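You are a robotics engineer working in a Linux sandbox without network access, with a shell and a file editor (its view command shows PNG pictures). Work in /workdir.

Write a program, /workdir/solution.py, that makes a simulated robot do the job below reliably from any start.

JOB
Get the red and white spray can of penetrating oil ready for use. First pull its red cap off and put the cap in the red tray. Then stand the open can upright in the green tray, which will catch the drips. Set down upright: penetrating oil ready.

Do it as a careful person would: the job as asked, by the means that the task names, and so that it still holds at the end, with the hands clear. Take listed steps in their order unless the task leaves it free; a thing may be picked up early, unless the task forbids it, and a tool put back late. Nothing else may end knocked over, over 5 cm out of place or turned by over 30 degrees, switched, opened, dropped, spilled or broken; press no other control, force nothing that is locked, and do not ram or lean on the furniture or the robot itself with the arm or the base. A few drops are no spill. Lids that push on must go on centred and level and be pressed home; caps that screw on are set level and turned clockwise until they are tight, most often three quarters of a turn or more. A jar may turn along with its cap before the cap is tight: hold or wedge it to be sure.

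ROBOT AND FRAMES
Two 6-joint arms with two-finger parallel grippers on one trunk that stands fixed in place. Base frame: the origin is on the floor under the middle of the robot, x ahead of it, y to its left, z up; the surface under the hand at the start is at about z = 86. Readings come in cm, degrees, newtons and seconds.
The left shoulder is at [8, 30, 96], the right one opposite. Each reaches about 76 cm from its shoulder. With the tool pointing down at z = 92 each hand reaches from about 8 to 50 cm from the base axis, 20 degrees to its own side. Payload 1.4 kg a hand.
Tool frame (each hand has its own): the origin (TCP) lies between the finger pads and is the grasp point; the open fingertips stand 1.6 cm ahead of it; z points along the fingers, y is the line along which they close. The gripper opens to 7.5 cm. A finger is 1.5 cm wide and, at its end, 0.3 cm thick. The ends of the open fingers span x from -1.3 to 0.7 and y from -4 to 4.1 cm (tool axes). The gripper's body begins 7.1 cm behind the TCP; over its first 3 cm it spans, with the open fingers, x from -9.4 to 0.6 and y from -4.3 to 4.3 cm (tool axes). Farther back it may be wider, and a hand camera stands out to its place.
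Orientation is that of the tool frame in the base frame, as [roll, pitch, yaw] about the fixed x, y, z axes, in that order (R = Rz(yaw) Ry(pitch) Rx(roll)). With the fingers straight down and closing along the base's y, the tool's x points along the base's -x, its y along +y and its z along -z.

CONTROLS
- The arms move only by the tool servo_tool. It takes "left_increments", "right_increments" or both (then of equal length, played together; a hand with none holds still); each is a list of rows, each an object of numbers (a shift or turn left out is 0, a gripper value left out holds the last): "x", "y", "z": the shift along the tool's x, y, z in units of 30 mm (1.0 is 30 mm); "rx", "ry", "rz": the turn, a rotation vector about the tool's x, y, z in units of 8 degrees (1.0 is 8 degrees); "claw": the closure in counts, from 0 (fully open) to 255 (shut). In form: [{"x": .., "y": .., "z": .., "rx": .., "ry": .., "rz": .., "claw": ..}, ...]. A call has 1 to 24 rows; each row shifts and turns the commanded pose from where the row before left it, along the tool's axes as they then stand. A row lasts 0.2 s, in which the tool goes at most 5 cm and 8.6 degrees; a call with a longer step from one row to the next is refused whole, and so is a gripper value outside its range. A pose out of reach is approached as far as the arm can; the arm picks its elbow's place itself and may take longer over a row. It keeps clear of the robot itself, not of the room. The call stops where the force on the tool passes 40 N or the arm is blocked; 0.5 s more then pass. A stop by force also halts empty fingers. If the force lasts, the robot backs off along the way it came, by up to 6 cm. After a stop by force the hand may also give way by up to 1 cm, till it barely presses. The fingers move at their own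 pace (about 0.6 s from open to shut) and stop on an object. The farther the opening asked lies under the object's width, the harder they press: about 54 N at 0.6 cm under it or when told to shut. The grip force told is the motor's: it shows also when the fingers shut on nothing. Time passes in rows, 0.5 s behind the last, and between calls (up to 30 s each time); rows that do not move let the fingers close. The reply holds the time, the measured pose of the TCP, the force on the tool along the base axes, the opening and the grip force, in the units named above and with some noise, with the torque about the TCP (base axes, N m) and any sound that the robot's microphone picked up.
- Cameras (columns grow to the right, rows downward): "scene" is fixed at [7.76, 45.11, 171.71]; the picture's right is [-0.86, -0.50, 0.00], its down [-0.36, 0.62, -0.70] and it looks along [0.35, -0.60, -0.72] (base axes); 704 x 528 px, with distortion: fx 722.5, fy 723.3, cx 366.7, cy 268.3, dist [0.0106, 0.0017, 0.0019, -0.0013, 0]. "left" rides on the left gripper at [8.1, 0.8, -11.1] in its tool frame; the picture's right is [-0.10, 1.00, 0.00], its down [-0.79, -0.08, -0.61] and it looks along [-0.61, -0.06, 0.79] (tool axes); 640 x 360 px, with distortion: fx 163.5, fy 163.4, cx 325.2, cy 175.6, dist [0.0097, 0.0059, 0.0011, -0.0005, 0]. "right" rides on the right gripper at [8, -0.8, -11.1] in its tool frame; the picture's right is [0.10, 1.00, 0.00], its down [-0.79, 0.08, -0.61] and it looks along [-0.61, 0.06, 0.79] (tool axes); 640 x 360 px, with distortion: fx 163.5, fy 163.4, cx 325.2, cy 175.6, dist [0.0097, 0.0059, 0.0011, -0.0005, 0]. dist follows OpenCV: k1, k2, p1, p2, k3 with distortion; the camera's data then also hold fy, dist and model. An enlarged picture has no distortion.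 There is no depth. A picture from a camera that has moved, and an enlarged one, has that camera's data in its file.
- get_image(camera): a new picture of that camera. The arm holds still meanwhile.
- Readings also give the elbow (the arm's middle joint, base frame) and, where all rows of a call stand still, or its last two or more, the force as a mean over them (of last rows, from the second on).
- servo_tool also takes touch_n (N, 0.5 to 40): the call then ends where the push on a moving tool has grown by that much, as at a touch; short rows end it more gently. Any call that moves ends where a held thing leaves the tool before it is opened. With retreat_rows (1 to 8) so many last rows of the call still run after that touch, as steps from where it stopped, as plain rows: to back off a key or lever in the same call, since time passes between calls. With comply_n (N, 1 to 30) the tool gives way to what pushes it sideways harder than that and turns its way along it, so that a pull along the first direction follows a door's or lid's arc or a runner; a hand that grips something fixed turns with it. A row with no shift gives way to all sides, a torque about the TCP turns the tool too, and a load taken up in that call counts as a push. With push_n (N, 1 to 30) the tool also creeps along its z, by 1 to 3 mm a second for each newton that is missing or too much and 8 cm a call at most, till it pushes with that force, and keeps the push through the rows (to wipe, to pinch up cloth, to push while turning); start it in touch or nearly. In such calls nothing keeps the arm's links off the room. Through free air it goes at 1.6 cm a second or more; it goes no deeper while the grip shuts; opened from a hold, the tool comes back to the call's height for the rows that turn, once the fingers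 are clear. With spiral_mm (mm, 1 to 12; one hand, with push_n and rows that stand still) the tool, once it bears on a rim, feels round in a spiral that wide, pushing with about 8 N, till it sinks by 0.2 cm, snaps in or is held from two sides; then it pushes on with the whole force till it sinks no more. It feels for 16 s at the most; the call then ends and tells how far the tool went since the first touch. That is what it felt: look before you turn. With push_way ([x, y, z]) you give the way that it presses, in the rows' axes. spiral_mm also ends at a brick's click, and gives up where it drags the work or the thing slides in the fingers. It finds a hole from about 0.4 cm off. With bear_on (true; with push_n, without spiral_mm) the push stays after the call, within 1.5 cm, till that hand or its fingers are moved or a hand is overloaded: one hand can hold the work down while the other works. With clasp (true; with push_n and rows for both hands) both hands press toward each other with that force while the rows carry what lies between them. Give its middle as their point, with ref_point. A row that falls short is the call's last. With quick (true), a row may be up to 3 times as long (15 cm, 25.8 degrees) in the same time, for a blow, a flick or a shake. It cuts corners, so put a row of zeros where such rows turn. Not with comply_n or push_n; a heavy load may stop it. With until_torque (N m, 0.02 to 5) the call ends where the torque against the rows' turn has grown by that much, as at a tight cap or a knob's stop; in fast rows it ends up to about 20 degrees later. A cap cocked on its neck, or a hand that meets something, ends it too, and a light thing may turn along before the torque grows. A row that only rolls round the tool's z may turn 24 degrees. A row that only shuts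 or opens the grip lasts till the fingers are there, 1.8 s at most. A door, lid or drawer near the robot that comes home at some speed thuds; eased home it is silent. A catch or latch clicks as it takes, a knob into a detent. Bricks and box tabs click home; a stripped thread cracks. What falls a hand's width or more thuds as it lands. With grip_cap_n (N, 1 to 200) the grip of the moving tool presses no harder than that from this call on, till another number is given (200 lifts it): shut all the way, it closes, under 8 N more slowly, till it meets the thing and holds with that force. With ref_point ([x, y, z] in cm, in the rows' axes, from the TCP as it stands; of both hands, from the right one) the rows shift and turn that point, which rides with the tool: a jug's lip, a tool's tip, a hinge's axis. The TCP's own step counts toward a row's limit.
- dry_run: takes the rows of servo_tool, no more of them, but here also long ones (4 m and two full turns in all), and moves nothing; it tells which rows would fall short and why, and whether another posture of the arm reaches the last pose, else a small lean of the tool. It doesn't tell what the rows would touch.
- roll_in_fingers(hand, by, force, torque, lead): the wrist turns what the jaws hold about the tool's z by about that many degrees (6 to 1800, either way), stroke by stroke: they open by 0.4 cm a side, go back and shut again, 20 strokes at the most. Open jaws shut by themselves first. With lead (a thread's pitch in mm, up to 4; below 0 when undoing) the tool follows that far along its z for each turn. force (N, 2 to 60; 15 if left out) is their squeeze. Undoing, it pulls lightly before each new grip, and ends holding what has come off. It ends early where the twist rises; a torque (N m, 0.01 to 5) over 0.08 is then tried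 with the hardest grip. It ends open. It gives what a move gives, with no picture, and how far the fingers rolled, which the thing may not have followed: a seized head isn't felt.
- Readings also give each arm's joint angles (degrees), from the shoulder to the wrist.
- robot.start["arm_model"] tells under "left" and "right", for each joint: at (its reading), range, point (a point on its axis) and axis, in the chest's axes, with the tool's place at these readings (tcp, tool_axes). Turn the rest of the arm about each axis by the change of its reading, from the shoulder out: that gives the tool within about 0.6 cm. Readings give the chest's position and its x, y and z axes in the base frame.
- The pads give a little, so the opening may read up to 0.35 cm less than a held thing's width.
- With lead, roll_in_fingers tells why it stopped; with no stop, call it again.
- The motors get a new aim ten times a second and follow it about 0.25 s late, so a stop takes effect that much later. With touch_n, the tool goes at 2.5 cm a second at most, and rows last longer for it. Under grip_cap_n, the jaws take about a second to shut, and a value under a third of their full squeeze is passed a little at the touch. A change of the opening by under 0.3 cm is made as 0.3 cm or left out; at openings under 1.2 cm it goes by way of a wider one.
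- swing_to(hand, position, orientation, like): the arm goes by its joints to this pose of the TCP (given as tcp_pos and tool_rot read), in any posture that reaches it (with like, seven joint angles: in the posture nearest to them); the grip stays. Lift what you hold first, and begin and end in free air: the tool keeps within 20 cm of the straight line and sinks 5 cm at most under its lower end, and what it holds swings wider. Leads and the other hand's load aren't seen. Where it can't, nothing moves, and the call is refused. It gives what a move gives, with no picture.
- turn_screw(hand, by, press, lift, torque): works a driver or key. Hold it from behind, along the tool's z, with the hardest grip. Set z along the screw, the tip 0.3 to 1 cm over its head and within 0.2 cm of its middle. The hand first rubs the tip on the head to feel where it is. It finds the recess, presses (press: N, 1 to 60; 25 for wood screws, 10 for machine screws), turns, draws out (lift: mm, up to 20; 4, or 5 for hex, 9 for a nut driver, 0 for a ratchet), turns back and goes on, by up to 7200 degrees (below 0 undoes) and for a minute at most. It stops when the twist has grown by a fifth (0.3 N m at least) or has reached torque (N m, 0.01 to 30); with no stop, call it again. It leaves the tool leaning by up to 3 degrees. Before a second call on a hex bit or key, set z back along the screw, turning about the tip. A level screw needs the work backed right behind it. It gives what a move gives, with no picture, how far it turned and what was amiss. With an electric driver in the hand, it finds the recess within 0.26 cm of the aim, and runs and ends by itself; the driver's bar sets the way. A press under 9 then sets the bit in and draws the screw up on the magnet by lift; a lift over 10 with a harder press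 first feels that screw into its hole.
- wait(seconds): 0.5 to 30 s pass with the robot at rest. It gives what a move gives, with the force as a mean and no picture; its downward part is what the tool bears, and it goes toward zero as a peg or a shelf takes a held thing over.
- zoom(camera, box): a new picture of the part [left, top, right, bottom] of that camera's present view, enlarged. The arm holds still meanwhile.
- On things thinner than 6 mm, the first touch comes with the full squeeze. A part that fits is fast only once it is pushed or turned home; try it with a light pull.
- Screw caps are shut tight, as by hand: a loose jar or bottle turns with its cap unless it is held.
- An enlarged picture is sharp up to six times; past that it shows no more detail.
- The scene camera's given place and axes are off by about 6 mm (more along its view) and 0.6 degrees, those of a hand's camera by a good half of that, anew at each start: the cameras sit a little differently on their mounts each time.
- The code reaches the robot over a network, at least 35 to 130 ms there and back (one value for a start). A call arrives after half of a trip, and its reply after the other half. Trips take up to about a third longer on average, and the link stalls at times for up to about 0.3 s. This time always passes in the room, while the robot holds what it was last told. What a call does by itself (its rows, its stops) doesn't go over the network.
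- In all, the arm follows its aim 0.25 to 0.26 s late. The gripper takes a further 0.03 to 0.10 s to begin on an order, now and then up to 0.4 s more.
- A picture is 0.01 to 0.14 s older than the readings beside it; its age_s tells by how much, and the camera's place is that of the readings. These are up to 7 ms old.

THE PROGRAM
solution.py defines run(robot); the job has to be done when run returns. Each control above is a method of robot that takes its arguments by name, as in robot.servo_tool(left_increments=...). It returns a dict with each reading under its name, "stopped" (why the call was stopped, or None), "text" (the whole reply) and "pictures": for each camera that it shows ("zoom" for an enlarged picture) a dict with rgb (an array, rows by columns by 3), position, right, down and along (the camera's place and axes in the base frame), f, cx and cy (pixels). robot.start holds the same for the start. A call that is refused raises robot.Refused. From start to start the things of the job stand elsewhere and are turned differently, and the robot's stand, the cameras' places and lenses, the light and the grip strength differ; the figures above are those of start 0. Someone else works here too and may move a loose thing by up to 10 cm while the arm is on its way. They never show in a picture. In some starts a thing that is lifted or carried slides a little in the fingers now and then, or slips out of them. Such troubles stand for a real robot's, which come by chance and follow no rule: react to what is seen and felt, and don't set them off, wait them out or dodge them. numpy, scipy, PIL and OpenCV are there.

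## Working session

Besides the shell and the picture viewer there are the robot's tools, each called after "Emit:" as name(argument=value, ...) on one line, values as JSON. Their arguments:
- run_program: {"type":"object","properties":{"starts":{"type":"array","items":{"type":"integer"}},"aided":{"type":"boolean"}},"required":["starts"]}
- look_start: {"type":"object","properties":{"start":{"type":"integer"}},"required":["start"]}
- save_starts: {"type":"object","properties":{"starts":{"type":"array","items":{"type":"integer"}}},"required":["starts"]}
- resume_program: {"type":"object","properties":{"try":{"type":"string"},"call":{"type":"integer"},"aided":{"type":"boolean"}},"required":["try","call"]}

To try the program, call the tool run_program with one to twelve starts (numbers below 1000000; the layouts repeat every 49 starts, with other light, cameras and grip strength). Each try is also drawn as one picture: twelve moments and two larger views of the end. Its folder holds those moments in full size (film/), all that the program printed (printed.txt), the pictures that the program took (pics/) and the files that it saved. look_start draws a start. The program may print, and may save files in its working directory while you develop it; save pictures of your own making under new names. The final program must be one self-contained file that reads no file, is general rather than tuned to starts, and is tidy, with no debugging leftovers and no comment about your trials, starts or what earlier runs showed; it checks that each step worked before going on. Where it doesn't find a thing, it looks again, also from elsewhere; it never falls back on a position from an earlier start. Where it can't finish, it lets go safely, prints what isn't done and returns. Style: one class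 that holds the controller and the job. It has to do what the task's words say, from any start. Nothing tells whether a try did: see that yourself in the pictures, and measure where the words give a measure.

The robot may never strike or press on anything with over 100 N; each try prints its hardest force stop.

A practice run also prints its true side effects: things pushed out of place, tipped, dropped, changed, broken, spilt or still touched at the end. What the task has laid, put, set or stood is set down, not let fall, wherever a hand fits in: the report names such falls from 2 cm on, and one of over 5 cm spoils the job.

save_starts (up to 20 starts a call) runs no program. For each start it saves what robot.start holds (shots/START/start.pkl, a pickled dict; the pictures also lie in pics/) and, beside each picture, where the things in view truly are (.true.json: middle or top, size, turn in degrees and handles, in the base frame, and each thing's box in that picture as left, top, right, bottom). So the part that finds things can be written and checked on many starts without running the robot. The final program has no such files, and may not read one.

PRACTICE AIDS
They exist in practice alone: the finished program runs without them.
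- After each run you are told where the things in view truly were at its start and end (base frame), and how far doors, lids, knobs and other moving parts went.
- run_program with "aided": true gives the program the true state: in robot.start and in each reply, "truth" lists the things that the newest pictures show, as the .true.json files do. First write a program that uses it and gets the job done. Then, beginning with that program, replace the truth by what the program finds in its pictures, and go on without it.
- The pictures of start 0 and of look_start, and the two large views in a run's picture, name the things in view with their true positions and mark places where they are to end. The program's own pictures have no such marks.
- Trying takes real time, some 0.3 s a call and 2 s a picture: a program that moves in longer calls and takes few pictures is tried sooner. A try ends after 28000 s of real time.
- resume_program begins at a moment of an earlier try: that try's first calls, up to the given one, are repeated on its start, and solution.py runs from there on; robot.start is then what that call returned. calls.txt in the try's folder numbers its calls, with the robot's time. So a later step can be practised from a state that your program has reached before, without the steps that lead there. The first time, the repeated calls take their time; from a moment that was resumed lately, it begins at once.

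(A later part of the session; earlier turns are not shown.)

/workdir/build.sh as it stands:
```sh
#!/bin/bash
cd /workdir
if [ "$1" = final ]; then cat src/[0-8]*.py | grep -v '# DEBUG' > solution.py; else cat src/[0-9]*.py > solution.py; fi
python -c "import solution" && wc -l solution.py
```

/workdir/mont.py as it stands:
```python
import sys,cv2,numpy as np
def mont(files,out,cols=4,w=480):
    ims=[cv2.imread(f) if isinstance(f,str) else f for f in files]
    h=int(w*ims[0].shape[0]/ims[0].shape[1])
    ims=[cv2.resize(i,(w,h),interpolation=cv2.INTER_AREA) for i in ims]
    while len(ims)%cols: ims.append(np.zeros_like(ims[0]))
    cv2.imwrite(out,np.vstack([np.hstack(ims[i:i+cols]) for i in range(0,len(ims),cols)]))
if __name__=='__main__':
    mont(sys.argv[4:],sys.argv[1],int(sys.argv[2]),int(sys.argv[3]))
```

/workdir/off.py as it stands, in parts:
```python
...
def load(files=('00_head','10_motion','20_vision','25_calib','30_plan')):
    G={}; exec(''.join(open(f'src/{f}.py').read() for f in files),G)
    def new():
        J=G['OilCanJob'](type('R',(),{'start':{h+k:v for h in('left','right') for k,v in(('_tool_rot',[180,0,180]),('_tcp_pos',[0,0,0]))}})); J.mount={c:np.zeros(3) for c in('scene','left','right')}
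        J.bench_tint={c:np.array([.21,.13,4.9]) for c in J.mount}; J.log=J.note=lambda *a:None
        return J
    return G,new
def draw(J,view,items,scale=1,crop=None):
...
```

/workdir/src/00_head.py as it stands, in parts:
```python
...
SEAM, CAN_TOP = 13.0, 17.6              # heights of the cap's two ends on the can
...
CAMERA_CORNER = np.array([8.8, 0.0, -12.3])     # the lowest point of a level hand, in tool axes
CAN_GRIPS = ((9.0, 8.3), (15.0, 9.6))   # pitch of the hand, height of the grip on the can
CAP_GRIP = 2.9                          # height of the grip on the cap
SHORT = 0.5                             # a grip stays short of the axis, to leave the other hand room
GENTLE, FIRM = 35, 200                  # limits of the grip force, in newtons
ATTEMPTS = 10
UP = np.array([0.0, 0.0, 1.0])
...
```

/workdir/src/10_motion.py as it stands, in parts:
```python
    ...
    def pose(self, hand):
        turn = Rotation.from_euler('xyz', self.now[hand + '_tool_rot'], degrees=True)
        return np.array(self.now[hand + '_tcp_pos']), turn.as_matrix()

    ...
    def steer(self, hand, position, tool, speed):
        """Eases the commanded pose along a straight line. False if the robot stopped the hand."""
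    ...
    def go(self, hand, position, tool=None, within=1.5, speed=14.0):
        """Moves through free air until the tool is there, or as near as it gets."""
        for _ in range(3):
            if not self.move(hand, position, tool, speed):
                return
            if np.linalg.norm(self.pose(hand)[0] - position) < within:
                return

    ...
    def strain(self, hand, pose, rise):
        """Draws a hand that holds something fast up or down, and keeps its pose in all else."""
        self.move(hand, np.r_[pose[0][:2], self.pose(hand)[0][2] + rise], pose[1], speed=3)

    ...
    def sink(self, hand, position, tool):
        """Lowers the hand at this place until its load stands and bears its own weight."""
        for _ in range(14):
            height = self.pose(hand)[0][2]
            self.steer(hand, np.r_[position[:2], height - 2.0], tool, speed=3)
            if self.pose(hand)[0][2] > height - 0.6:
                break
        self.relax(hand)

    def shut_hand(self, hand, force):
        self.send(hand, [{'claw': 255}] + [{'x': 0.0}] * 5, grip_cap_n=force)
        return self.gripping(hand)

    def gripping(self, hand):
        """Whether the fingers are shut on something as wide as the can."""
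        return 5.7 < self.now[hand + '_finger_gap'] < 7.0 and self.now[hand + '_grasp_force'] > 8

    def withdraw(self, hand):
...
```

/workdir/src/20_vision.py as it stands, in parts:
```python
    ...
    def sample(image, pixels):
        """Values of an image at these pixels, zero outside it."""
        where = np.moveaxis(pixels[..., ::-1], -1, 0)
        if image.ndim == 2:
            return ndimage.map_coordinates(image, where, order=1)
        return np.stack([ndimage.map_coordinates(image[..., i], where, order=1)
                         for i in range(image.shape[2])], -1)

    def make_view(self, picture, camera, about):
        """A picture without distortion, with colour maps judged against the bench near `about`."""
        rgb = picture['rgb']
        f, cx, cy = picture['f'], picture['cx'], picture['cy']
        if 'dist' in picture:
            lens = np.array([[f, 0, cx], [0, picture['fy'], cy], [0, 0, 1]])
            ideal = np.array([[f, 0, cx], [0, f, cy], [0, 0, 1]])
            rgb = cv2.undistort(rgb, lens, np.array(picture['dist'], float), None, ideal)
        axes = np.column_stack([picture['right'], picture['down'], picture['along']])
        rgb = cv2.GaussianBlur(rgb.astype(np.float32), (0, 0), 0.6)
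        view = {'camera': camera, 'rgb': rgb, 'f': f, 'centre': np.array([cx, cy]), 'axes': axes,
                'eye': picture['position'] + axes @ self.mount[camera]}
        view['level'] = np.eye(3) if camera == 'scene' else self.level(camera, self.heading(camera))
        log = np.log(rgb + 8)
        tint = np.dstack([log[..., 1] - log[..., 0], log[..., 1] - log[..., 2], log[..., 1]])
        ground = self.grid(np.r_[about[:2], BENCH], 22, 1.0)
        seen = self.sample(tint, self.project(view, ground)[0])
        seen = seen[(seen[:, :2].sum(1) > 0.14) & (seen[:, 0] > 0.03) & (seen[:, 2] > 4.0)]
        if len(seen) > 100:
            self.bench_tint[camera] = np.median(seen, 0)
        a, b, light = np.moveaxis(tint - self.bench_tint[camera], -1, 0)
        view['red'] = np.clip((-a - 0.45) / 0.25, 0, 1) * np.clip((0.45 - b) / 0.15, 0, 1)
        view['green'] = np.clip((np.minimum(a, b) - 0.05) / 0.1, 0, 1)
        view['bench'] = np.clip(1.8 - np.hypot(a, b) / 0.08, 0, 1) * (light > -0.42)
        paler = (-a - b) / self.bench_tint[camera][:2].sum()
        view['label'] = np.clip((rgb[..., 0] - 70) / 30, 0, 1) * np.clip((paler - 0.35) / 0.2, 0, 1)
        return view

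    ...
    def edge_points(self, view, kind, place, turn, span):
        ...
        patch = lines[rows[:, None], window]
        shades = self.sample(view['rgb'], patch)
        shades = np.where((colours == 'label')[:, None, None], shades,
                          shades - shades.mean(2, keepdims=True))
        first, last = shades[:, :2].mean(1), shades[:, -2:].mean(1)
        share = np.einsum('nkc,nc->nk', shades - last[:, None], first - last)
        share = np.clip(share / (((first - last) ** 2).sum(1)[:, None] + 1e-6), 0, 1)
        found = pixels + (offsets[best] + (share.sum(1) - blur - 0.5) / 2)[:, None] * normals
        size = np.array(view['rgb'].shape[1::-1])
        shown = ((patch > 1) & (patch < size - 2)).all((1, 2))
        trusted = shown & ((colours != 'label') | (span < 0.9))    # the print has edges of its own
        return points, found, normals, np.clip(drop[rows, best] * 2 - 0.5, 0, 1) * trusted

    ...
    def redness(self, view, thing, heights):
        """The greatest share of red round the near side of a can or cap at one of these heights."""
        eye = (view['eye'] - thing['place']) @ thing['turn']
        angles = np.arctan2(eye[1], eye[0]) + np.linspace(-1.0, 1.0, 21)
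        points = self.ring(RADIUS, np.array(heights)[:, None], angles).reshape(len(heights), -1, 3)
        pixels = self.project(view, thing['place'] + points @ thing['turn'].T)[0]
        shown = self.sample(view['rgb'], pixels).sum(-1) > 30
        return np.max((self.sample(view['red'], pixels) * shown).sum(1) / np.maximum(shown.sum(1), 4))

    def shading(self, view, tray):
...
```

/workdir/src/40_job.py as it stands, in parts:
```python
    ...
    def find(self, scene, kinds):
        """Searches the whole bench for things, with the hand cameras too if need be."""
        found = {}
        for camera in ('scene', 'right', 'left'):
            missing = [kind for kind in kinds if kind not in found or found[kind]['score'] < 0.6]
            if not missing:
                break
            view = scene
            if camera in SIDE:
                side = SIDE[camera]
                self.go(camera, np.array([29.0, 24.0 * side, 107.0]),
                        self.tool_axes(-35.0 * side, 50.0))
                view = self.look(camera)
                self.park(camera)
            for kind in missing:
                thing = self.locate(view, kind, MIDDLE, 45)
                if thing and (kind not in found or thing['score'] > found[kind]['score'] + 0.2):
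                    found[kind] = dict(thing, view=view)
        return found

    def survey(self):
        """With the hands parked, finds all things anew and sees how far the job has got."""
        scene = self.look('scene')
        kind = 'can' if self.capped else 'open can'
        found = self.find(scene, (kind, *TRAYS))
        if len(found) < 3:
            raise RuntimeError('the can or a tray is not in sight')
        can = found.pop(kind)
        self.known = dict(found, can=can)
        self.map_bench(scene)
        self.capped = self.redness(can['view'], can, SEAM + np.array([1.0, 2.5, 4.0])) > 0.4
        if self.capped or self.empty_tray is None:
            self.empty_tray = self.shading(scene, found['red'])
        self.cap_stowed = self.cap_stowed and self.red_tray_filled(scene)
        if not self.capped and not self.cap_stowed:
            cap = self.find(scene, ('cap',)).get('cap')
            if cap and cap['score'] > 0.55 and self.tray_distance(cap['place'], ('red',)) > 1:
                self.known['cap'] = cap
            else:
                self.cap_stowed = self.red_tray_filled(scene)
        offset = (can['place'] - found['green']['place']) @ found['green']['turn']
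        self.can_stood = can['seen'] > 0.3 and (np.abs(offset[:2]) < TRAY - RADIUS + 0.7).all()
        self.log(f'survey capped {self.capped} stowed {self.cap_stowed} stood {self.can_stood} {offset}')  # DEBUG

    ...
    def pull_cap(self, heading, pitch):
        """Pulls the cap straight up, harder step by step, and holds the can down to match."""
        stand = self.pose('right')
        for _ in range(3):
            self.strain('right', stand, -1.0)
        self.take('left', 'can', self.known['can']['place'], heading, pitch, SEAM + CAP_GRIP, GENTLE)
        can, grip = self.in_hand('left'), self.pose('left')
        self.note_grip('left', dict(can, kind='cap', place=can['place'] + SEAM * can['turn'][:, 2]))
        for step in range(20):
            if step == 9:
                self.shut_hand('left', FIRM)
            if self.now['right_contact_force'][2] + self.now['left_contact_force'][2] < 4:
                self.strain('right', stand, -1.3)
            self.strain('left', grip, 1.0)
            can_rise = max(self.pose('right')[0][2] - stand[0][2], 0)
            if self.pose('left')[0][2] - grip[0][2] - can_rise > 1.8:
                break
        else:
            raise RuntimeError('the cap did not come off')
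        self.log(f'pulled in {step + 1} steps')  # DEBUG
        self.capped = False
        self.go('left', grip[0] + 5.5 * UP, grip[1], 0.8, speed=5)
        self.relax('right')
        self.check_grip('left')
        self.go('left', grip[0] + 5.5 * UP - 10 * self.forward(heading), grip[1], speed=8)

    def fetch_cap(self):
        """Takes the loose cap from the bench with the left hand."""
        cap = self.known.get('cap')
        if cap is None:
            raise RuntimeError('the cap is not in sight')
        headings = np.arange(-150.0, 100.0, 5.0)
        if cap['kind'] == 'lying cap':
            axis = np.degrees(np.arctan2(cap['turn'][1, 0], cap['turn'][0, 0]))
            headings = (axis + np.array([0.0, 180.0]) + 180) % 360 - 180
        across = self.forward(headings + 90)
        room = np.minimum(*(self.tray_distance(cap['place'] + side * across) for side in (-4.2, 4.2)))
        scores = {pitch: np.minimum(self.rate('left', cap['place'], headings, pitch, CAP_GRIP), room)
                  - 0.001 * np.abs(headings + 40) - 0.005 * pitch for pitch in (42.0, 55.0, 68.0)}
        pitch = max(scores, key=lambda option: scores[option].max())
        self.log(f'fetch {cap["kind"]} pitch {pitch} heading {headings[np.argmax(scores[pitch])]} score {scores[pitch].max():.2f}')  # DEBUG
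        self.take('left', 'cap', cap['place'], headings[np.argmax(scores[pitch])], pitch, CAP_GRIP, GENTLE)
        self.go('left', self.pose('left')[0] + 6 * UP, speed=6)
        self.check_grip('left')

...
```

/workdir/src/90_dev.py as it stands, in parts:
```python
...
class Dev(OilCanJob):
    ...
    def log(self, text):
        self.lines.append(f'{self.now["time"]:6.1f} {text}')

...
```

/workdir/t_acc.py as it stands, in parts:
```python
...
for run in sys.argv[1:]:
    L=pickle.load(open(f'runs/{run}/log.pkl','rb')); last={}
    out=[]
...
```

```bash
cd /workdir && for s in 9 2; do f=runs/017_start$s/log.txt; n=$(grep -n "pulled in" $f | head -1| cut -d: -f1); cut -c1-190 $f | sed -n "$((n-4)),$((n+24))p" | grep -v "scene"; echo; done
```

```text
 100.5 c86 l [ 46.73   9.53 102.87] h-79 p36 r3 e[ 0.2   0.28 -0.92] L[-0.5  -0.56  2.82] F[ 0. -0. -3.] gap 6.49 g33  
 101.7 c87 l [ 46.69   9.48 102.94] h-78 p36 r3 e[ 0.16  0.23 -0.93] L[-0.66 -0.79  3.75] F[ 6. -0. -2.] gap 6.49 g32  
 102.8 c88 l [ 46.67   9.45 102.99] h-79 p36 r3 e[ 0.14  0.2  -0.95] L[-0.8  -0.99  4.7 ] F[ 3. -1. -6.] gap 6.49 g32  
 104.0 c89 l [ 45.98   8.18 107.91] h-79 p28 r4 e[-0.55 -1.07  3.92] L[-0.25  0.08  0.78] F[-5.  0. -4.] gap 6.6 g1  ['heard: pop']
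 104.0 pulled in 6 steps
 105.2 c90 l [ 46.28   9.05 108.99] h-79 p33 r3 e[-0.25 -0.2   0.82] L[ 0.    0.28 -0.04] F[-8.  0. -5.] gap 5.85 g31  
 106.4 c91 l [ 46.56   9.16 108.63] h-79 p34 r3 e[ 0.03 -0.09  0.46] L[-0.03  0.37 -0.5 ] F[-0. -1.  2.] gap 5.85 g31  
 108.3 c92 r [46.75  8.66 94.76] h102 p7 r4 L[-0.05 -0.02 -0.26] F[-4. -3.  1.] gap 6.49 g57  
 108.3   #31 left cap [ 47.1    8.47 105.79] up [-3.1  2.3] seen 0.70 score None err [ 0.3  -0.63  0.89] tilt 3
 108.3 grip left: red 0.85 moved [ 0.12  0.25 -0.14]
 110.6 c94 l [ 44.98  19.15 107.13] h-79 p35 r2 e[ 0.36  0.08 -1.04] L[-0.39  0.29  0.56] F[ 1. -0. -1.] gap 5.81 g30  
 110.6 put left 0.35 at -65.0
 113.2 c96 l [50.2  33.96 95.32] h-65 p35 r4 e[-0.   -0.05  1.14] L[-0.39  0.33 -0.58] F[-2. -1.  2.] gap 5.81 g30  
 113.2   #33 left cap [50.88 33.24 92.47] up [-4.1 -0.4] seen 0.60 score None err [0.28 0.14 0.17] tilt 5
 113.2 grip left: red 0.91 moved [ 0.31  0.11 -0.17]
 113.2   #33 left red [51.95 29.7  86.05] up [ 1.2 -0.2] seen 0.78 score 0.84 err [0.75 0.4  0.05]
 115.0 c98 l [51.48 30.48 93.18] h-65 p35 r-1 e[-0.27  0.25 -0.28] L[-0.11  0.08 -0.3 ] F[-5. -2. -0.] gap 5.81 g30  
 115.0   #34 left cap [51.86 29.79 90.29] up [1.5 1.7] seen 0.43 score None err [ 0.06 -0.21  0.19] tilt 6
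 115.0 grip left: red 0.92 moved [ 0.18  0.11 -0.2 ]
 115.0   #34 left red [51.99 29.32 86.15] up [ 0. -0.] seen 0.67 score None err [0.79 0.02 0.15]
 116.4 c100 l [52.02 29.85 91.28] h-65 p36 r-1 e[ 0.23 -0.    0.03] L[-0.34  0.08 -0.33] F[-5. -2.  0.] gap 5.81 g30  
 117.6 c101 l [51.96 29.7  90.35] h-65 p36 r-1 e[ 0.17 -0.15  0.3 ] L[-0.51  0.24 -0.63] F[0. 1. 0.] gap 5.78 g33  
 118.9 c102 l [52.69 29.67 89.72] h-65 p35 r1 L[-0.9   0.18 -1.37] F[1. 2. 4.] gap 5.75 g33  
 120.1 c103 l [52.87 29.6  89.7 ] h-65 p34 r1 L[-1.08  0.25 -1.98] F[2. 2. 7.] gap 5.75 g32  
 121.5 c104 l [53.07 29.35 89.8 ] h-65 p34 r1 L[-0.2   0.25 -0.1 ] F[-5. -1.  0.] gap 5.75 g32  
 121.5 set down error [ 1.42 -0.53  0.57]

 116.8 c103 r [50.57 11.03 95.07] h103 p6 r1 e[0.19 0.16 1.22] L[-1.41 -1.07 -8.98] F[-1.  0. 16.] gap 6.5 g57  
 118.0 c104 l [ 50.93  11.96 103.89] h-78 p26 r3 e[ 0.16  0.19 -0.95] L[-0.81 -0.89  5.62] F[ -1.   0. -13.] gap 6.51 g34  
 119.3 c105 r [50.52 11.05 94.93] h103 p6 r-0 e[0.14 0.18 1.16] L[ -1.54  -1.25 -10.14] F[-2. -1. 19.] gap 6.5 g57  ['heard: pop']
 120.7 c106 l [ 50.47  11.58 110.63] h-79 p23 r5 e[-0.3  -0.19  1.64] L[ 0.04  0.12 -0.12] F[-7. -1. -4.] gap 6.51 g33  
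 120.7 pulled in 7 steps
 121.8 c107 l [ 50.83  11.77 109.21] h-79 p25 r4 e[0.06 0.   0.17] L[-0.02  0.12 -0.29] F[-5. -0. -3.] gap 6.51 g34  
 124.8 c108 r [50.44 11.01 95.5 ] h103 p6 r-0 L[ 0.08  0.04 -0.57] F[-7. -3.  2.] gap 6.5 g56  
 124.8   #35 left cap [ 51.19  11.22 105.79] up [-3.7  2.8] seen 0.84 score None err [ 0.09 -0.08  1.09] tilt 1
 124.8 grip left: red 0.94 moved [ 0.02  0.04 -0.05]
 127.0 c110 l [ 48.84  21.66 108.68] h-79 p26 r3 e[-0.02  0.07 -0.36] L[-0.01  0.05  0.07] F[-4. -3. -4.] gap 6.51 g33  
 127.0 put left 0.34 at -60.0
 129.3 c112 l [44.61 34.74 95.22] h-60 p29 r3 e[ 0.33 -0.06  0.01] L[-0.34  0.11  0.06] F[2. 2. 0.] gap 5.8 g32  
 129.3   #37 left cap [44.83 34.23 91.82] up [-2.3 -4.8] seen 0.51 score None err [0.33 0.13 0.92] tilt 5
 129.3 grip left: red 0.89 moved [ 0.24 -0.19  0.02]
 129.3   #37 left red [47.76 31.7  86.94] up [-3.7  0.1] seen 0.67 score 0.76 err [0.86 0.2  0.94]
 131.2 c114 l [47.27 31.89 95.3 ] h-60 p30 r4 e[-0.19  0.06 -0.05] L[-0.15  0.05  0.11] F[1. 2. 0.] gap 5.8 g32  
 131.2   #38 left cap [47.23 31.82 91.81] up [-2.6 -5.6] seen 0.65 score None err [-0.07  0.22  0.91] tilt 6
 131.2 grip left: red 0.86 moved [-0.24 -0.28 -0.08]
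 131.2   #38 left red [47.62 31.53 86.86] up [-3.3 -0.1] seen 0.64 score None err [0.72 0.03 0.86]
 132.6 c116 l [47.44 31.72 93.59] h-60 p30 r5 e[0.11 0.06 0.62] L[-0.26 -0.01 -0.51] F[-1.  1.  2.] gap 5.8 g32  
 133.7 c117 l [47.32 31.77 92.8 ] h-60 p30 r4 e[-0.01  0.11 -0.17] L[-0.25 -0.12 -0.35] F[-3. -2.  1.] gap 5.8 g32  
 134.9 c118 l [47.29 31.69 91.68] h-60 p31 r3 e[-0.04  0.03 -0.09] L[-0.21 -0.15 -0.26] F[-1.  0.  1.] gap 5.8 g32  
 136.2 c119 l [47.9  31.65 90.98] h-60 p29 r5 L[-0.57  0.01 -1.3 ] F[-0.  0.  4.] gap 5.8 g32  
 137.4 c120 l [48.1  31.57 90.9 ] h-61 p28 r6 L[-0.77  0.09 -1.92] F[-0.  0.  5.] gap 5.8 g32  
 138.7 c121 l [48.06 31.48 91.02] h-61 p28 r6 L[ 0.04  0.09 -0.12] F[-1.  0. -0.] gap 5.8 g31  
 138.7 set down error [ 0.9  -0.22  0.07]
```

```bash
cd /workdir && python - <<'E'
from off import *
from mont import mont
ims=[]
for run,idx in (('017_start2',(34,35,37,38)),('017_start9',(30,31,33,34))):
    L=pickle.load(open(f'runs/{run}/log.pkl','rb'))
    for i in idx:
        e=L[i]; im=(255*(e['pic']['rgb'][...,::-1]/255.)**.7).astype('u1')[40:320,170:480]
        im=cv2.resize(im,None,fx=1.5,fy=1.5,interpolation=cv2.INTER_CUBIC).copy()
        cv2.putText(im,f"{run[4:]} {i} {e['cam']} {e['read']['left_finger_gap']}",(5,20),0,.6,(0,255,255),2); ims.append(im)
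mont(ims,'v/a.png',4,465)
E
```

```text
(no output)
```

View /workdir/v/a.png

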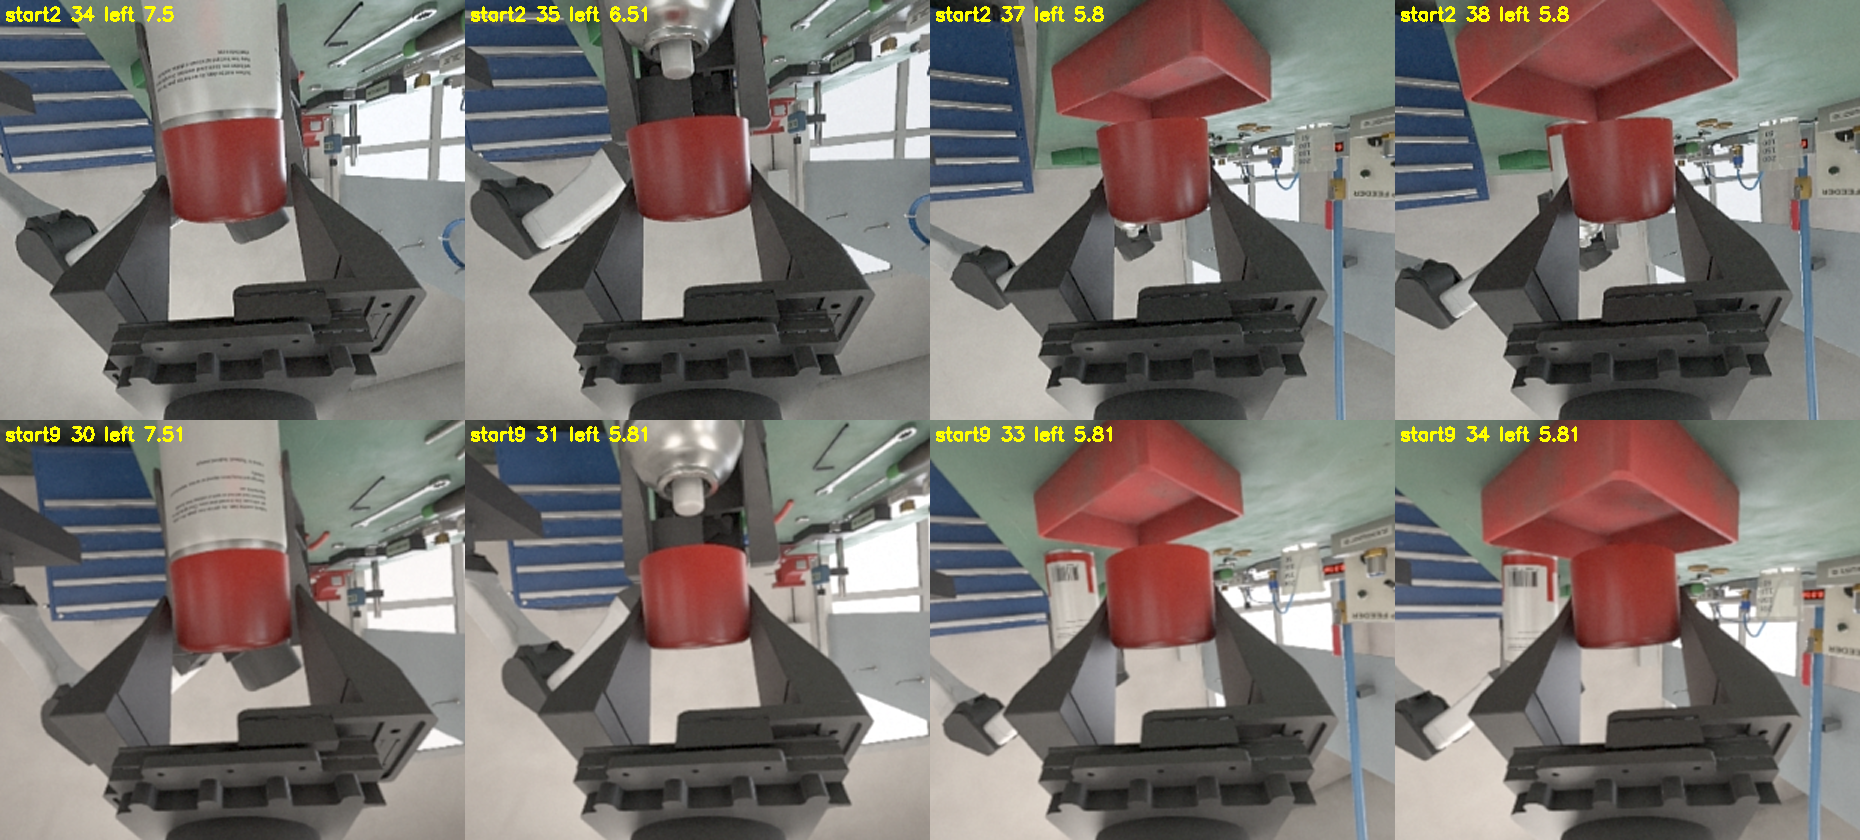

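```bash
cd /workdir && for s in 2 3 5 9 14; do f=runs/017_start$s/log.txt; for n in $(grep -n "slid in" $f | cut -d: -f1); do echo "== $s"; cut -c1-175 $f | sed -n "$((n-9)),$((n+6))p" | grep -vE "scene (red|green)|plan|stage|gap 7.49"; done; done
```

```text
== 2
  32.0 c26 r [62.85 -1.06 98.73] h1 p10 r2 e[ 0.08  0.07 -1.45] L[0.25 0.21 5.61] F[-1.  1. -6.] gap 6.54 g59  
  33.1 c27 r [ 63.09  -1.01 100.21] h0 p7 r3 e[0.32 0.12 0.03] L[-0.07  0.09  5.58] F[ 3.  2. -5.] gap 6.54 g59  
  33.1   #11 right open can [64.04 -0.45 91.85] up [-1.6 -3.5] seen 0.57 score None err [0.24 0.55 1.55] tilt 1
  33.1 grip right: red 0.99 moved [ 0.17  0.11 -0.09]
  35.9 c29 r [ 59.68   1.64 103.41] h21 p4 r7 e[0.1  0.25 3.23] L[-0.17 -0.16  2.35] F[ 2.  2. -0.] gap 6.38 g58  
  37.2 c30 r [ 59.5    1.77 103.21] h22 p3 r5 e[-0.08  0.38  3.03] L[-0.09 -0.54 -0.69] F[1. 2. 2.] gap 6.38 g58  
  38.4 c31 r [ 59.58   1.93 103.04] h22 p3 r5 e[-0.    0.54  2.86] L[-0.09 -1.08 -3.55] F[-4. -2.  5.] gap 6.38 g58  
  38.4   #12 right open can [60.52  3.1  95.15] up [-3.5 -7.4] seen 0.11 score None err [1.42 0.9  8.95] tilt 4
  38.4 grip right: none
  38.4 SETBACK the load has slid in the right hand
  40.2 c33 r [ 60.83   2.8  103.04] h23 p5 r4 L[-0.24 -0.05 -2.  ] F[-9. -5.  2.] gap 6.38 g58  
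  41.5 c34 r [ 60.85   2.85 103.15] h23 p5 r4 L[-0.02 -0.05 -0.11] F[-4. -1.  0.] gap 6.38 g58  
  42.7 c35 r [ 60.88   2.86 103.16] h23 p5 r4 L[-0.03 -0.01 -0.01] F[-4. -2. -0.] gap 6.38 g58  
  44.0 c36 r [ 60.87   2.9  103.14] h23 p5 r4 F[-5. -2. -0.] gap 7.48 g0  
  45.4 c37 r [ 60.74   2.82 103.24] h23 p7 r3 e[ 0.33  0.12 -2.1 ] F[ 1.  1. -4.] gap 7.48 g0  
  46.7 c38 r [ 60.34   2.66 105.59] h23 p5 r4 e[-0.07 -0.04  0.25] F[ 0. -1. -3.] gap 7.48 g0  
== 3
  29.5   #10 scene can [49.79  3.89 86.  ] up [0. 0.] seen 0.63 score 0.65 err [-0.01  0.69 -0.  ]
  31.1 c25 r [49.45  2.36 95.07] h59 p24 r4 e[-0.91 -0.58 -4.12] L[0.86 0.56 4.11] F[-0.  0. -7.] gap 6.51 g59  
  33.0 c26 r [ 51.27   3.5  100.89] h60 p15 r-0 e[0.91 0.56 1.7 ] L[-0.05  0.    2.41] F[ 4.  1. -2.] gap 6.43 g59  
  34.1 c27 r [ 50.63   3.18 100.76] h60 p16 r-1 e[0.27 0.24 1.57] L[-0.32 -0.24  0.84] F[ 3.  2. -1.] gap 6.43 g62  
  34.1   #11 right open can [50.87  3.49 91.23] up [-0.1  0.4] seen 0.06 score None err [1.47 0.89 5.23] tilt 1
  34.1 grip right: none
  34.1 SETBACK the load has slid in the right hand
  36.2 c29 r [ 51.74   3.93 100.7 ] h60 p15 r-0 L[-0.33 -0.41 -1.94] F[-4. -2.  2.] gap 6.43 g59  
  37.6 c30 r [ 51.72   3.98 100.76] h60 p15 r-1 L[ 0.02 -0.05 -0.06] F[-6. -3. -1.] gap 6.43 g60  
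  38.7 c31 r [ 51.7    4.01 100.76] h60 p15 r-1 L[ 0.02 -0.03  0.  ] F[-4. -2. -2.] gap 6.4 g58  
  39.9 c32 r [ 51.72   4.05 100.86] h60 p15 r-1 F[-4. -4.  0.] gap 7.5 g0  
  41.2 c33 r [ 51.55   3.77 101.48] h60 p17 r0 e[ 0.08  0.15 -1.58] F[ 0.  0. -3.] gap 7.5 g0  
  42.4 c34 r [ 51.4    3.7  103.22] h61 p15 r-1 e[-0.07  0.08  0.16] F[ 0.  0. -3.] gap 7.5 g0  
== 3
  63.8 c54 r [50.75  3.08 94.54] h60 p18 r2 F[-2. -2.  1.] gap 6.51 g59  
  63.8   #21 scene can [50.18  4.   86.  ] up [-0.  0.] seen 0.72 score 0.65 err [-0.02  0.7   0.  ]
  65.4 c56 r [49.85  2.52 95.08] h59 p23 r5 e[-0.9  -0.56 -4.16] L[0.86 0.57 4.15] F[-0. -1. -6.] gap 6.51 g60  
  66.7 c57 r [50.91  3.03 98.72] h60 p19 r3 e[ 0.16 -0.05 -0.52] L[0.7  0.62 4.67] F[ 6.  2. -5.] gap 6.49 g59  
  66.7   #22 right open can [50.47  3.07 89.15] up [4.2 1.7] seen 0.30 score None err [ 0.17 -0.33 -0.15] tilt 1
  66.7 grip right: red 0.57 moved [0.03 0.03 0.01]
  66.7 SETBACK the load has slid in the right hand
  70.0 c59 r [50.26  2.66 95.39] h59 p21 r3 L[0.35 0.2  1.33] F[ 1. -0.  0.] gap 6.49 g59  
  72.0 c60 r [50.96  3.24 95.13] h60 p16 r1 L[-0.35 -0.38 -1.74] F[-1. -1.  6.] gap 6.49 g58  
  73.1 c61 r [50.97  3.25 95.18] h60 p16 r1 L[-0.01 -0.01 -0.05] F[-3. -3.  0.] gap 6.49 g59  
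  74.3 c62 r [50.96  3.27 95.18] h60 p16 r1 L[ 0.01 -0.02  0.  ] F[-3. -2.  1.] gap 6.49 g58  
  75.7 c63 r [50.96  3.28 95.18] h60 p16 r1 F[-2. -2.  0.] gap 7.5 g0  
  77.0 c64 r [50.68  2.87 95.97] h59 p17 r2 e[-0.03  0.02 -1.41] F[-1. -1. -3.] gap 7.5 g0  
== 5
  98.0   #27 scene open can [46.55  4.01 85.89] up [-0. -0.] seen 0.99 score 1.0 err [ 0.55 -0.89 -0.11] tilt 1
  98.0 filled 0.21
  98.0 put right -0.09 at 45.0
  99.8 c85 r [46.18  4.92 95.68] h97 p12 r4 e[-0.35 -0.33 -3.08] L[0.2  0.26 3.03] F[ 0. -0. -5.] gap 6.49 g48  
 101.0 c86 r [46.88  5.41 98.62] h97 p11 r0 e[ 0.35  0.16 -0.14] L[-0.16  0.1   3.17] F[ 3.  0. -5.] gap 6.49 g48  
 101.0   #28 right open can [46.9   5.87 90.54] up [-0.3  0.9] seen 0.19 score None err [0.5  0.57 0.64] tilt 1
 101.0 grip right: red 0.54 moved [ 0.1  -0.09  0.09]
 101.0 SETBACK the load has slid in the right hand
 103.7 c88 r [46.7   5.15 95.33] h96 p12 r2 L[0.1  0.14 1.29] F[-2. -2. -1.] gap 6.49 g48  
 105.7 c89 r [47.01  5.55 94.63] h97 p10 r-1 L[-0.21 -0.26 -1.3 ] F[ 0. -1.  3.] gap 6.49 g49  
 106.8 c90 r [46.99  5.6  94.61] h98 p9 r-1 L[-0.19 -0.31 -1.98] F[-0. -1.  5.] gap 6.49 g48  
 108.2 c91 r [46.96  5.64 94.69] h97 p9 r-1 L[ 0.03 -0.04 -0.08] F[-4. -3. -0.] gap 6.49 g49  
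 109.4 c92 r [46.96  5.64 94.7 ] h97 p9 r-1 L[ 0.    0.   -0.01] F[-2. -2.  0.] gap 6.49 g48  
 111.2 c93 r [47.01  5.58 94.69] h97 p9 r-1 F[ 1. -0.  0.] gap 7.5 g0  
== 9
  30.0   #10 scene can [54.77  5.03 86.  ] up [0. 0.] seen 0.88 score 0.98 err [1.47 0.03 0.  ]
  31.6 c25 r [52.38  4.23 95.05] h79 p12 r9 e[-0.66 -0.11 -4.13] L[0.58 0.1  4.04] F[ 0. -1. -6.] gap 6.53 g57  
  33.5 c26 r [ 53.28   4.53 100.46] h80 p9 r4 e[0.24 0.19 1.28] L[ 0.34 -0.09  2.76] F[ 0.  0. -3.] gap 6.46 g57  
  34.6 c27 r [53.15  4.44 99.83] h80 p9 r4 e[0.11 0.1  0.65] L[ 0.23 -0.19  2.11] F[-4. -2. -1.] gap 6.46 g57  
  34.6   #11 right open can [52.75  5.05 91.55] up [ 4.1 -1.4] seen 0.03 score None err [-0.25  0.55  5.55] tilt 1
  34.6 grip right: none
  34.6 SETBACK the load has slid in the right hand
  36.9 c29 r [53.28  4.89 99.55] h81 p8 r3 L[ 0.04 -0.34 -1.72] F[-6. -2.  3.] gap 6.46 g57  
  38.0 c30 r [53.2   4.95 99.63] h81 p8 r3 L[ 0.08 -0.06 -0.08] F[-6. -4.  0.] gap 6.46 g57  
  39.2 c31 r [53.19  4.97 99.65] h81 p8 r3 L[ 0.01 -0.02 -0.02] F[-6. -4. -0.] gap 6.46 g57  
  40.5 c32 r [53.23  4.98 99.69] h81 p8 r3 F[-4. -3.  1.] gap 7.48 g0  
  41.9 c33 r [ 53.08   4.85 100.23] h81 p9 r5 e[-0.07  0.36 -1.66] F[-2. -1. -4.] gap 7.48 g0  
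  43.2 c34 r [ 53.25   4.65 102.06] h81 p8 r3 e[0.1  0.16 0.17] F[ 2.  1. -1.] gap 7.48 g0  
== 14
  30.6   #10 scene can [55.25 -7.36 86.  ] up [-0.  0.] seen 0.85 score 0.98 err [-0.65 -0.26 -0.  ]
  32.9 c25 r [54.96 -7.   98.01] h5 p10 r-1 e[-0.17 -0.18 -2.05] L[0.12 0.16 2.01] F[0. 1. 0.] gap 6.51 g57  
  34.1 c26 r [55.   -6.95 98.14] h5 p11 r-1 e[-0.13 -0.13 -1.92] L[0.25 0.29 3.93] F[ 1.  1. -2.] gap 6.51 g57  
  35.3 c27 r [55.04 -6.85 99.45] h5 p9 r0 e[-0.09 -0.03 -0.61] L[0.34 0.32 4.54] F[ 1.  2. -6.] gap 6.51 g57  
  35.3   #11 right open can [55.47 -6.87 91.04] up [-0.1 -0. ] seen 0.05 score None err [0.27 0.43 3.74] tilt 1
  35.3 grip right: none
  35.3 SETBACK the load has slid in the right hand
  38.5 c29 r [ 55.46  -6.94 100.26] h5 p4 r3 L[-0.68 -0.11 -2.81] F[-2. -1.  4.] gap 6.47 g56  ['heard: pop']
  39.9 c30 r [ 55.6   -7.03 100.41] h4 p4 r2 L[-0.14  0.09 -0.15] F[-4. -2.  0.] gap 6.47 g56  
  41.2 c31 r [ 55.61  -7.01 100.44] h4 p4 r2 L[-0.01 -0.02 -0.03] F[-5. -3.  0.] gap 6.47 g56  
```

```bash
cd /workdir && cat > fm.py <<'E'
# fm.py cols run:idx ... : logged pictures with fits, from several runs
from off import *
import sys
from mont import mont
G,new=load(); cols=int(sys.argv[1]); ims=[]
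for a in sys.argv[2:]:
    run,i=a.split(':'); i=int(i); L=pickle.load(open(f'runs/{run}/log.pkl','rb'))
    e=L[i]; J=new(); J.mount[e['cam']]=e['mount']; v=J.make_view(e['pic'],e['cam'],e['about'])
    im=draw(J,v,e['fits'],2)
    im=im[:560,260:1020] if e['cam']!='scene' else cv2.resize(im,(760,560),interpolation=cv2.INTER_AREA)
    im=im.copy(); cv2.putText(im,f"{run[4:]} {i} {e['cam']} {e['tag']}",(5,550),0,.8,(0,255,255),2); ims.append(im)
mont(ims,'v/a.png',cols,min(760,1900//cols))
E
python fm.py 3 017_start3:22 017_start5:28 017_start2:12 017_start3:11 017_start9:11 017_start14:11; grep -h "grip right" runs/017_*/log.txt | awk '{print $5}' | sort | uniq -c | tr '\n' ';'
```

```text
      4 ;      1 0.54;      1 0.57;      1 0.88;      1 0.90;      2 0.91;      2 0.92;      2 0.93;      4 0.94;      5 0.95;     13 0.96;      7 0.97;      7 0.98;     14 0.99;     20 1.00;
```

View /workdir/v/a.png

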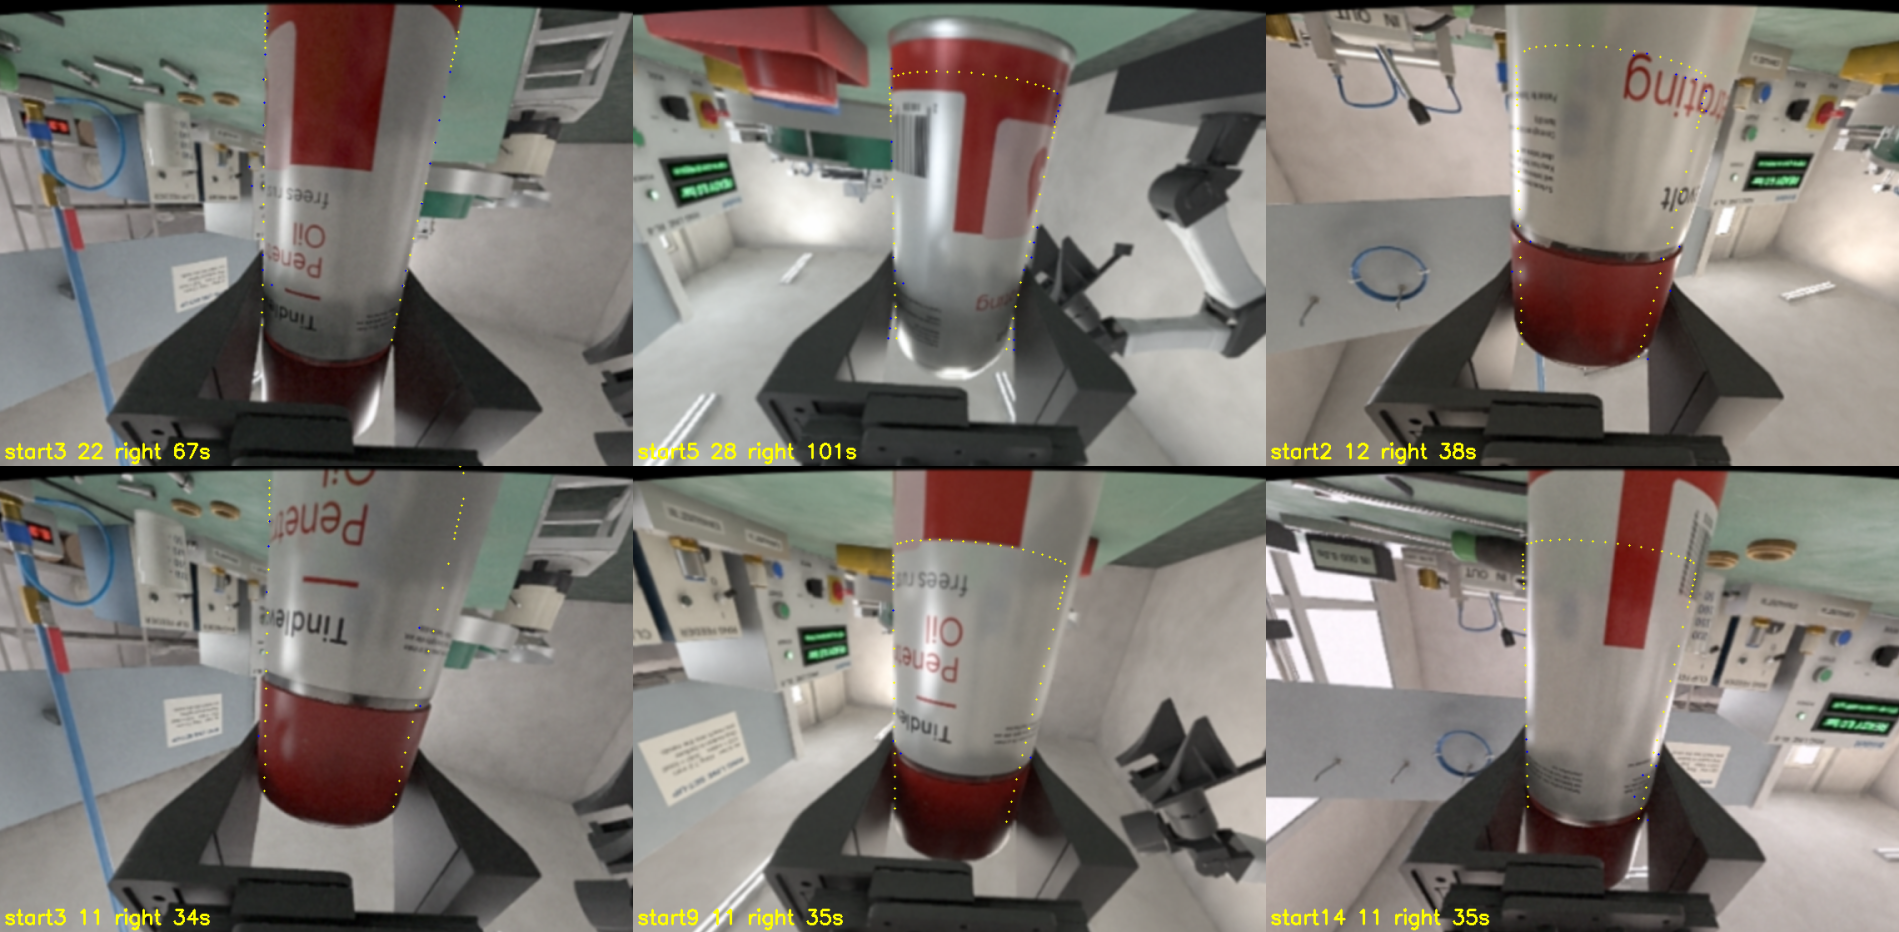

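```bash
cd /workdir && python - <<'E'
def sub(p,*pairs):
    s=open(p).read()
    for a,b in pairs:
        assert s.count(a)==1,(p,a,s.count(a))
        s=s.replace(a,b)
    open(p,'w').write(s)
open('ed.py','w').write('''def sub(p,*pairs):
    s=open(p).read()
    for a,b in pairs:
        assert s.count(a)==1,(p,a,s.count(a))
        s=s.replace(a,b)
    open(p,'w').write(s)
''')
sub('src/00_head.py',("((9.0, 8.3), (15.0, 9.6))","((9.0, 8.3), (16.0, 9.0))"),
("GENTLE, FIRM = 35, 200                  # limits","LIGHT, MEDIUM, FIRM = 18, 35, 200       # limits"))
sub('src/10_motion.py',('''        """Whether the fingers are shut on something as wide as the can."""
        return 5.7 < self.now[hand + '_finger_gap'] < 7.0 and self.now[hand + '_grasp_force'] > 8
''','''        """Whether the fingers are shut on the can, or on the cap, which gives a little."""
        return (5.9 if hand == 'right' else 4.5) < self.now[hand + '_finger_gap'] < 7.1
'''))
sub('src/20_vision.py',('''        """The greatest share of red round the near side of a can or cap at one of these heights."""
''','''        """The greatest share of red round the near side of a can or cap at one of these heights.

        It is NaN if one of the heights is out of the picture.
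        """
'''),('''        shown = self.sample(view['rgb'], pixels).sum(-1) > 30
        return np.max((self.sample(view['red'], pixels) * shown).sum(1) / np.maximum(shown.sum(1), 4))
''','''        shown = self.sample(view['shown'], pixels) > 0.99
        counts = np.where(shown.sum(1) > 6, shown.sum(1), np.nan)
        return np.max((self.sample(view['red'], pixels) * shown).sum(1) / counts)
'''),('''        rgb = picture['rgb']
''','''        rgb = picture['rgb']
        shown = np.ones(rgb.shape[:2], np.float32)
'''),('''            rgb = cv2.undistort(rgb, lens, np.array(picture['dist'], float), None, ideal)
''','''            rgb, shown = (cv2.undistort(image, lens, np.array(picture['dist'], float), None, ideal)
                          for image in (rgb, shown))
'''),('''                'eye': picture['position'] + axes @ self.mount[camera]}
''','''                'eye': picture['position'] + axes @ self.mount[camera],
                'shown': ndimage.minimum_filter(shown, 5, mode='constant')}
'''),('''        size = np.array(view['rgb'].shape[1::-1])
        shown = ((patch > 1) & (patch < size - 2)).all((1, 2))
''','''        shown = self.sample(view['shown'], patch).min(1) > 0.99
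'''))
sub('src/40_job.py',('''        self.capped = self.redness(can['view'], can, SEAM + np.array([1.0, 2.5, 4.0])) > 0.4
''','''        redness = self.redness(can['view'], can, SEAM + np.array([1.0, 2.5, 4.0]))
        self.capped = self.capped if np.isnan(redness) else redness > 0.4
'''),("SEAM + CAP_GRIP, GENTLE)","SEAM + CAP_GRIP, MEDIUM)"),("pitch, CAP_GRIP, GENTLE)","pitch, CAP_GRIP, LIGHT)"),
('''        self.go('left', grip[0] + 5.5 * UP, grip[1], 0.8, speed=5)
''','''        self.go('left', grip[0] + 5.5 * UP, grip[1], 0.8, speed=5)
        self.shut_hand('left', LIGHT)
'''),
("if not missing:","if not missing:"),
("found[kind]['score'] < 0.6]","found[kind]['sure'] < 1.1]"),
('''                if thing and (kind not in found or thing['score'] > found[kind]['score'] + 0.2):
                    found[kind] = dict(thing, view=view)
''','''                sure = thing['score'] + thing['seen'] if thing else 0
                if sure > (found[kind]['sure'] + 0.3 if kind in found else 0):
                    found[kind] = dict(thing, view=view, sure=sure)
'''))
E
./build.sh
```

```text
1070 solution.py
```

Emit:
run_program(starts=[14], aided=true)

```text
start 14: the program ran to its end; ended at 180 s after 149 calls; force stops 0; side effects: none; picture: runs/018_start14/film.png
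truly, at the start (base frame, cm): penetrating oil can middle [55.9, -7.1, 94.1], turned 80.0 degrees; reject tray top [51.6, 22.1, 86.4], turned -87.0 degrees; good tray top [40.8, -20.9, 86.4], turned -59.0 degrees; green pass tray middle [40.8, -20.9, 87.5], turned -59.0 degrees; red reject tray middle [51.6, 22.1, 87.5], turned -87.0 degrees; yellow clip tray middle [70.0, 42.0, 87.5], turned -90.0 degrees; pliers middle [65.3, -38.2, 86.8], turned -80.0 degrees; scorched ring middle [66.0, 6.0, 86.3], turned -90.0 degrees; lid middle [55.9, -7.1, 101.3], turned 80.0 degrees; hex key middle [66.0, -15.0, 86.2], turned -82.0 degrees; socket screw middle [63.5, -2.1, 86.5], turned -102.0 degrees; scorched ring middle [71.0, 4.8, 86.3], turned -90.0 degrees; blue ring tray middle [70.0, 57.0, 87.7], turned -90.0 degrees; insulating tape middle [67.0, -51.0, 86.9], turned -90.0 degrees; spanner middle [72.0, -19.0, 86.4], turned -94.0 degrees; seal ring middle [72.3, 56.9, 86.7], turned -80.0 degrees
truly, at the end (base frame, cm): penetrating oil can middle [42.1, -21.1, 94.5], turned 136.0 degrees; reject tray top [52.3, 21.8, 86.4], turned -87.0 degrees; good tray top [42.2, -21.0, 86.4], turned -59.0 degrees; green pass tray middle [42.2, -21.0, 87.5], turned -59.0 degrees; lid middle [52.9, 20.9, 88.7], turned -165.0 degrees; red reject tray middle [52.3, 21.8, 87.5], turned -87.0 degrees; pliers middle [65.3, -38.2, 86.8], turned -80.0 degrees
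Setback: the load has slid in the right hand.
Penetrating oil ready.
```

```bash
cd /workdir && python - <<'E'
from ed import sub
sub('src/10_motion.py',('''        for _ in range(14):
            height = self.pose(hand)[0][2]
            self.steer(hand, np.r_[position[:2], height - 2.0], tool, speed=3)
            if self.pose(hand)[0][2] > height - 0.6:
                break
''','''        for _ in range(20):
            height = self.pose(hand)[0][2]
            self.strain(hand, (position, tool), -1.2)
            reached = self.pose(hand)[0][2]
            if reached > height - 0.35 and self.aim[hand][0][2] < reached - 1.1:
                break
'''))
E
./build.sh
```

```text
1071 solution.py
```

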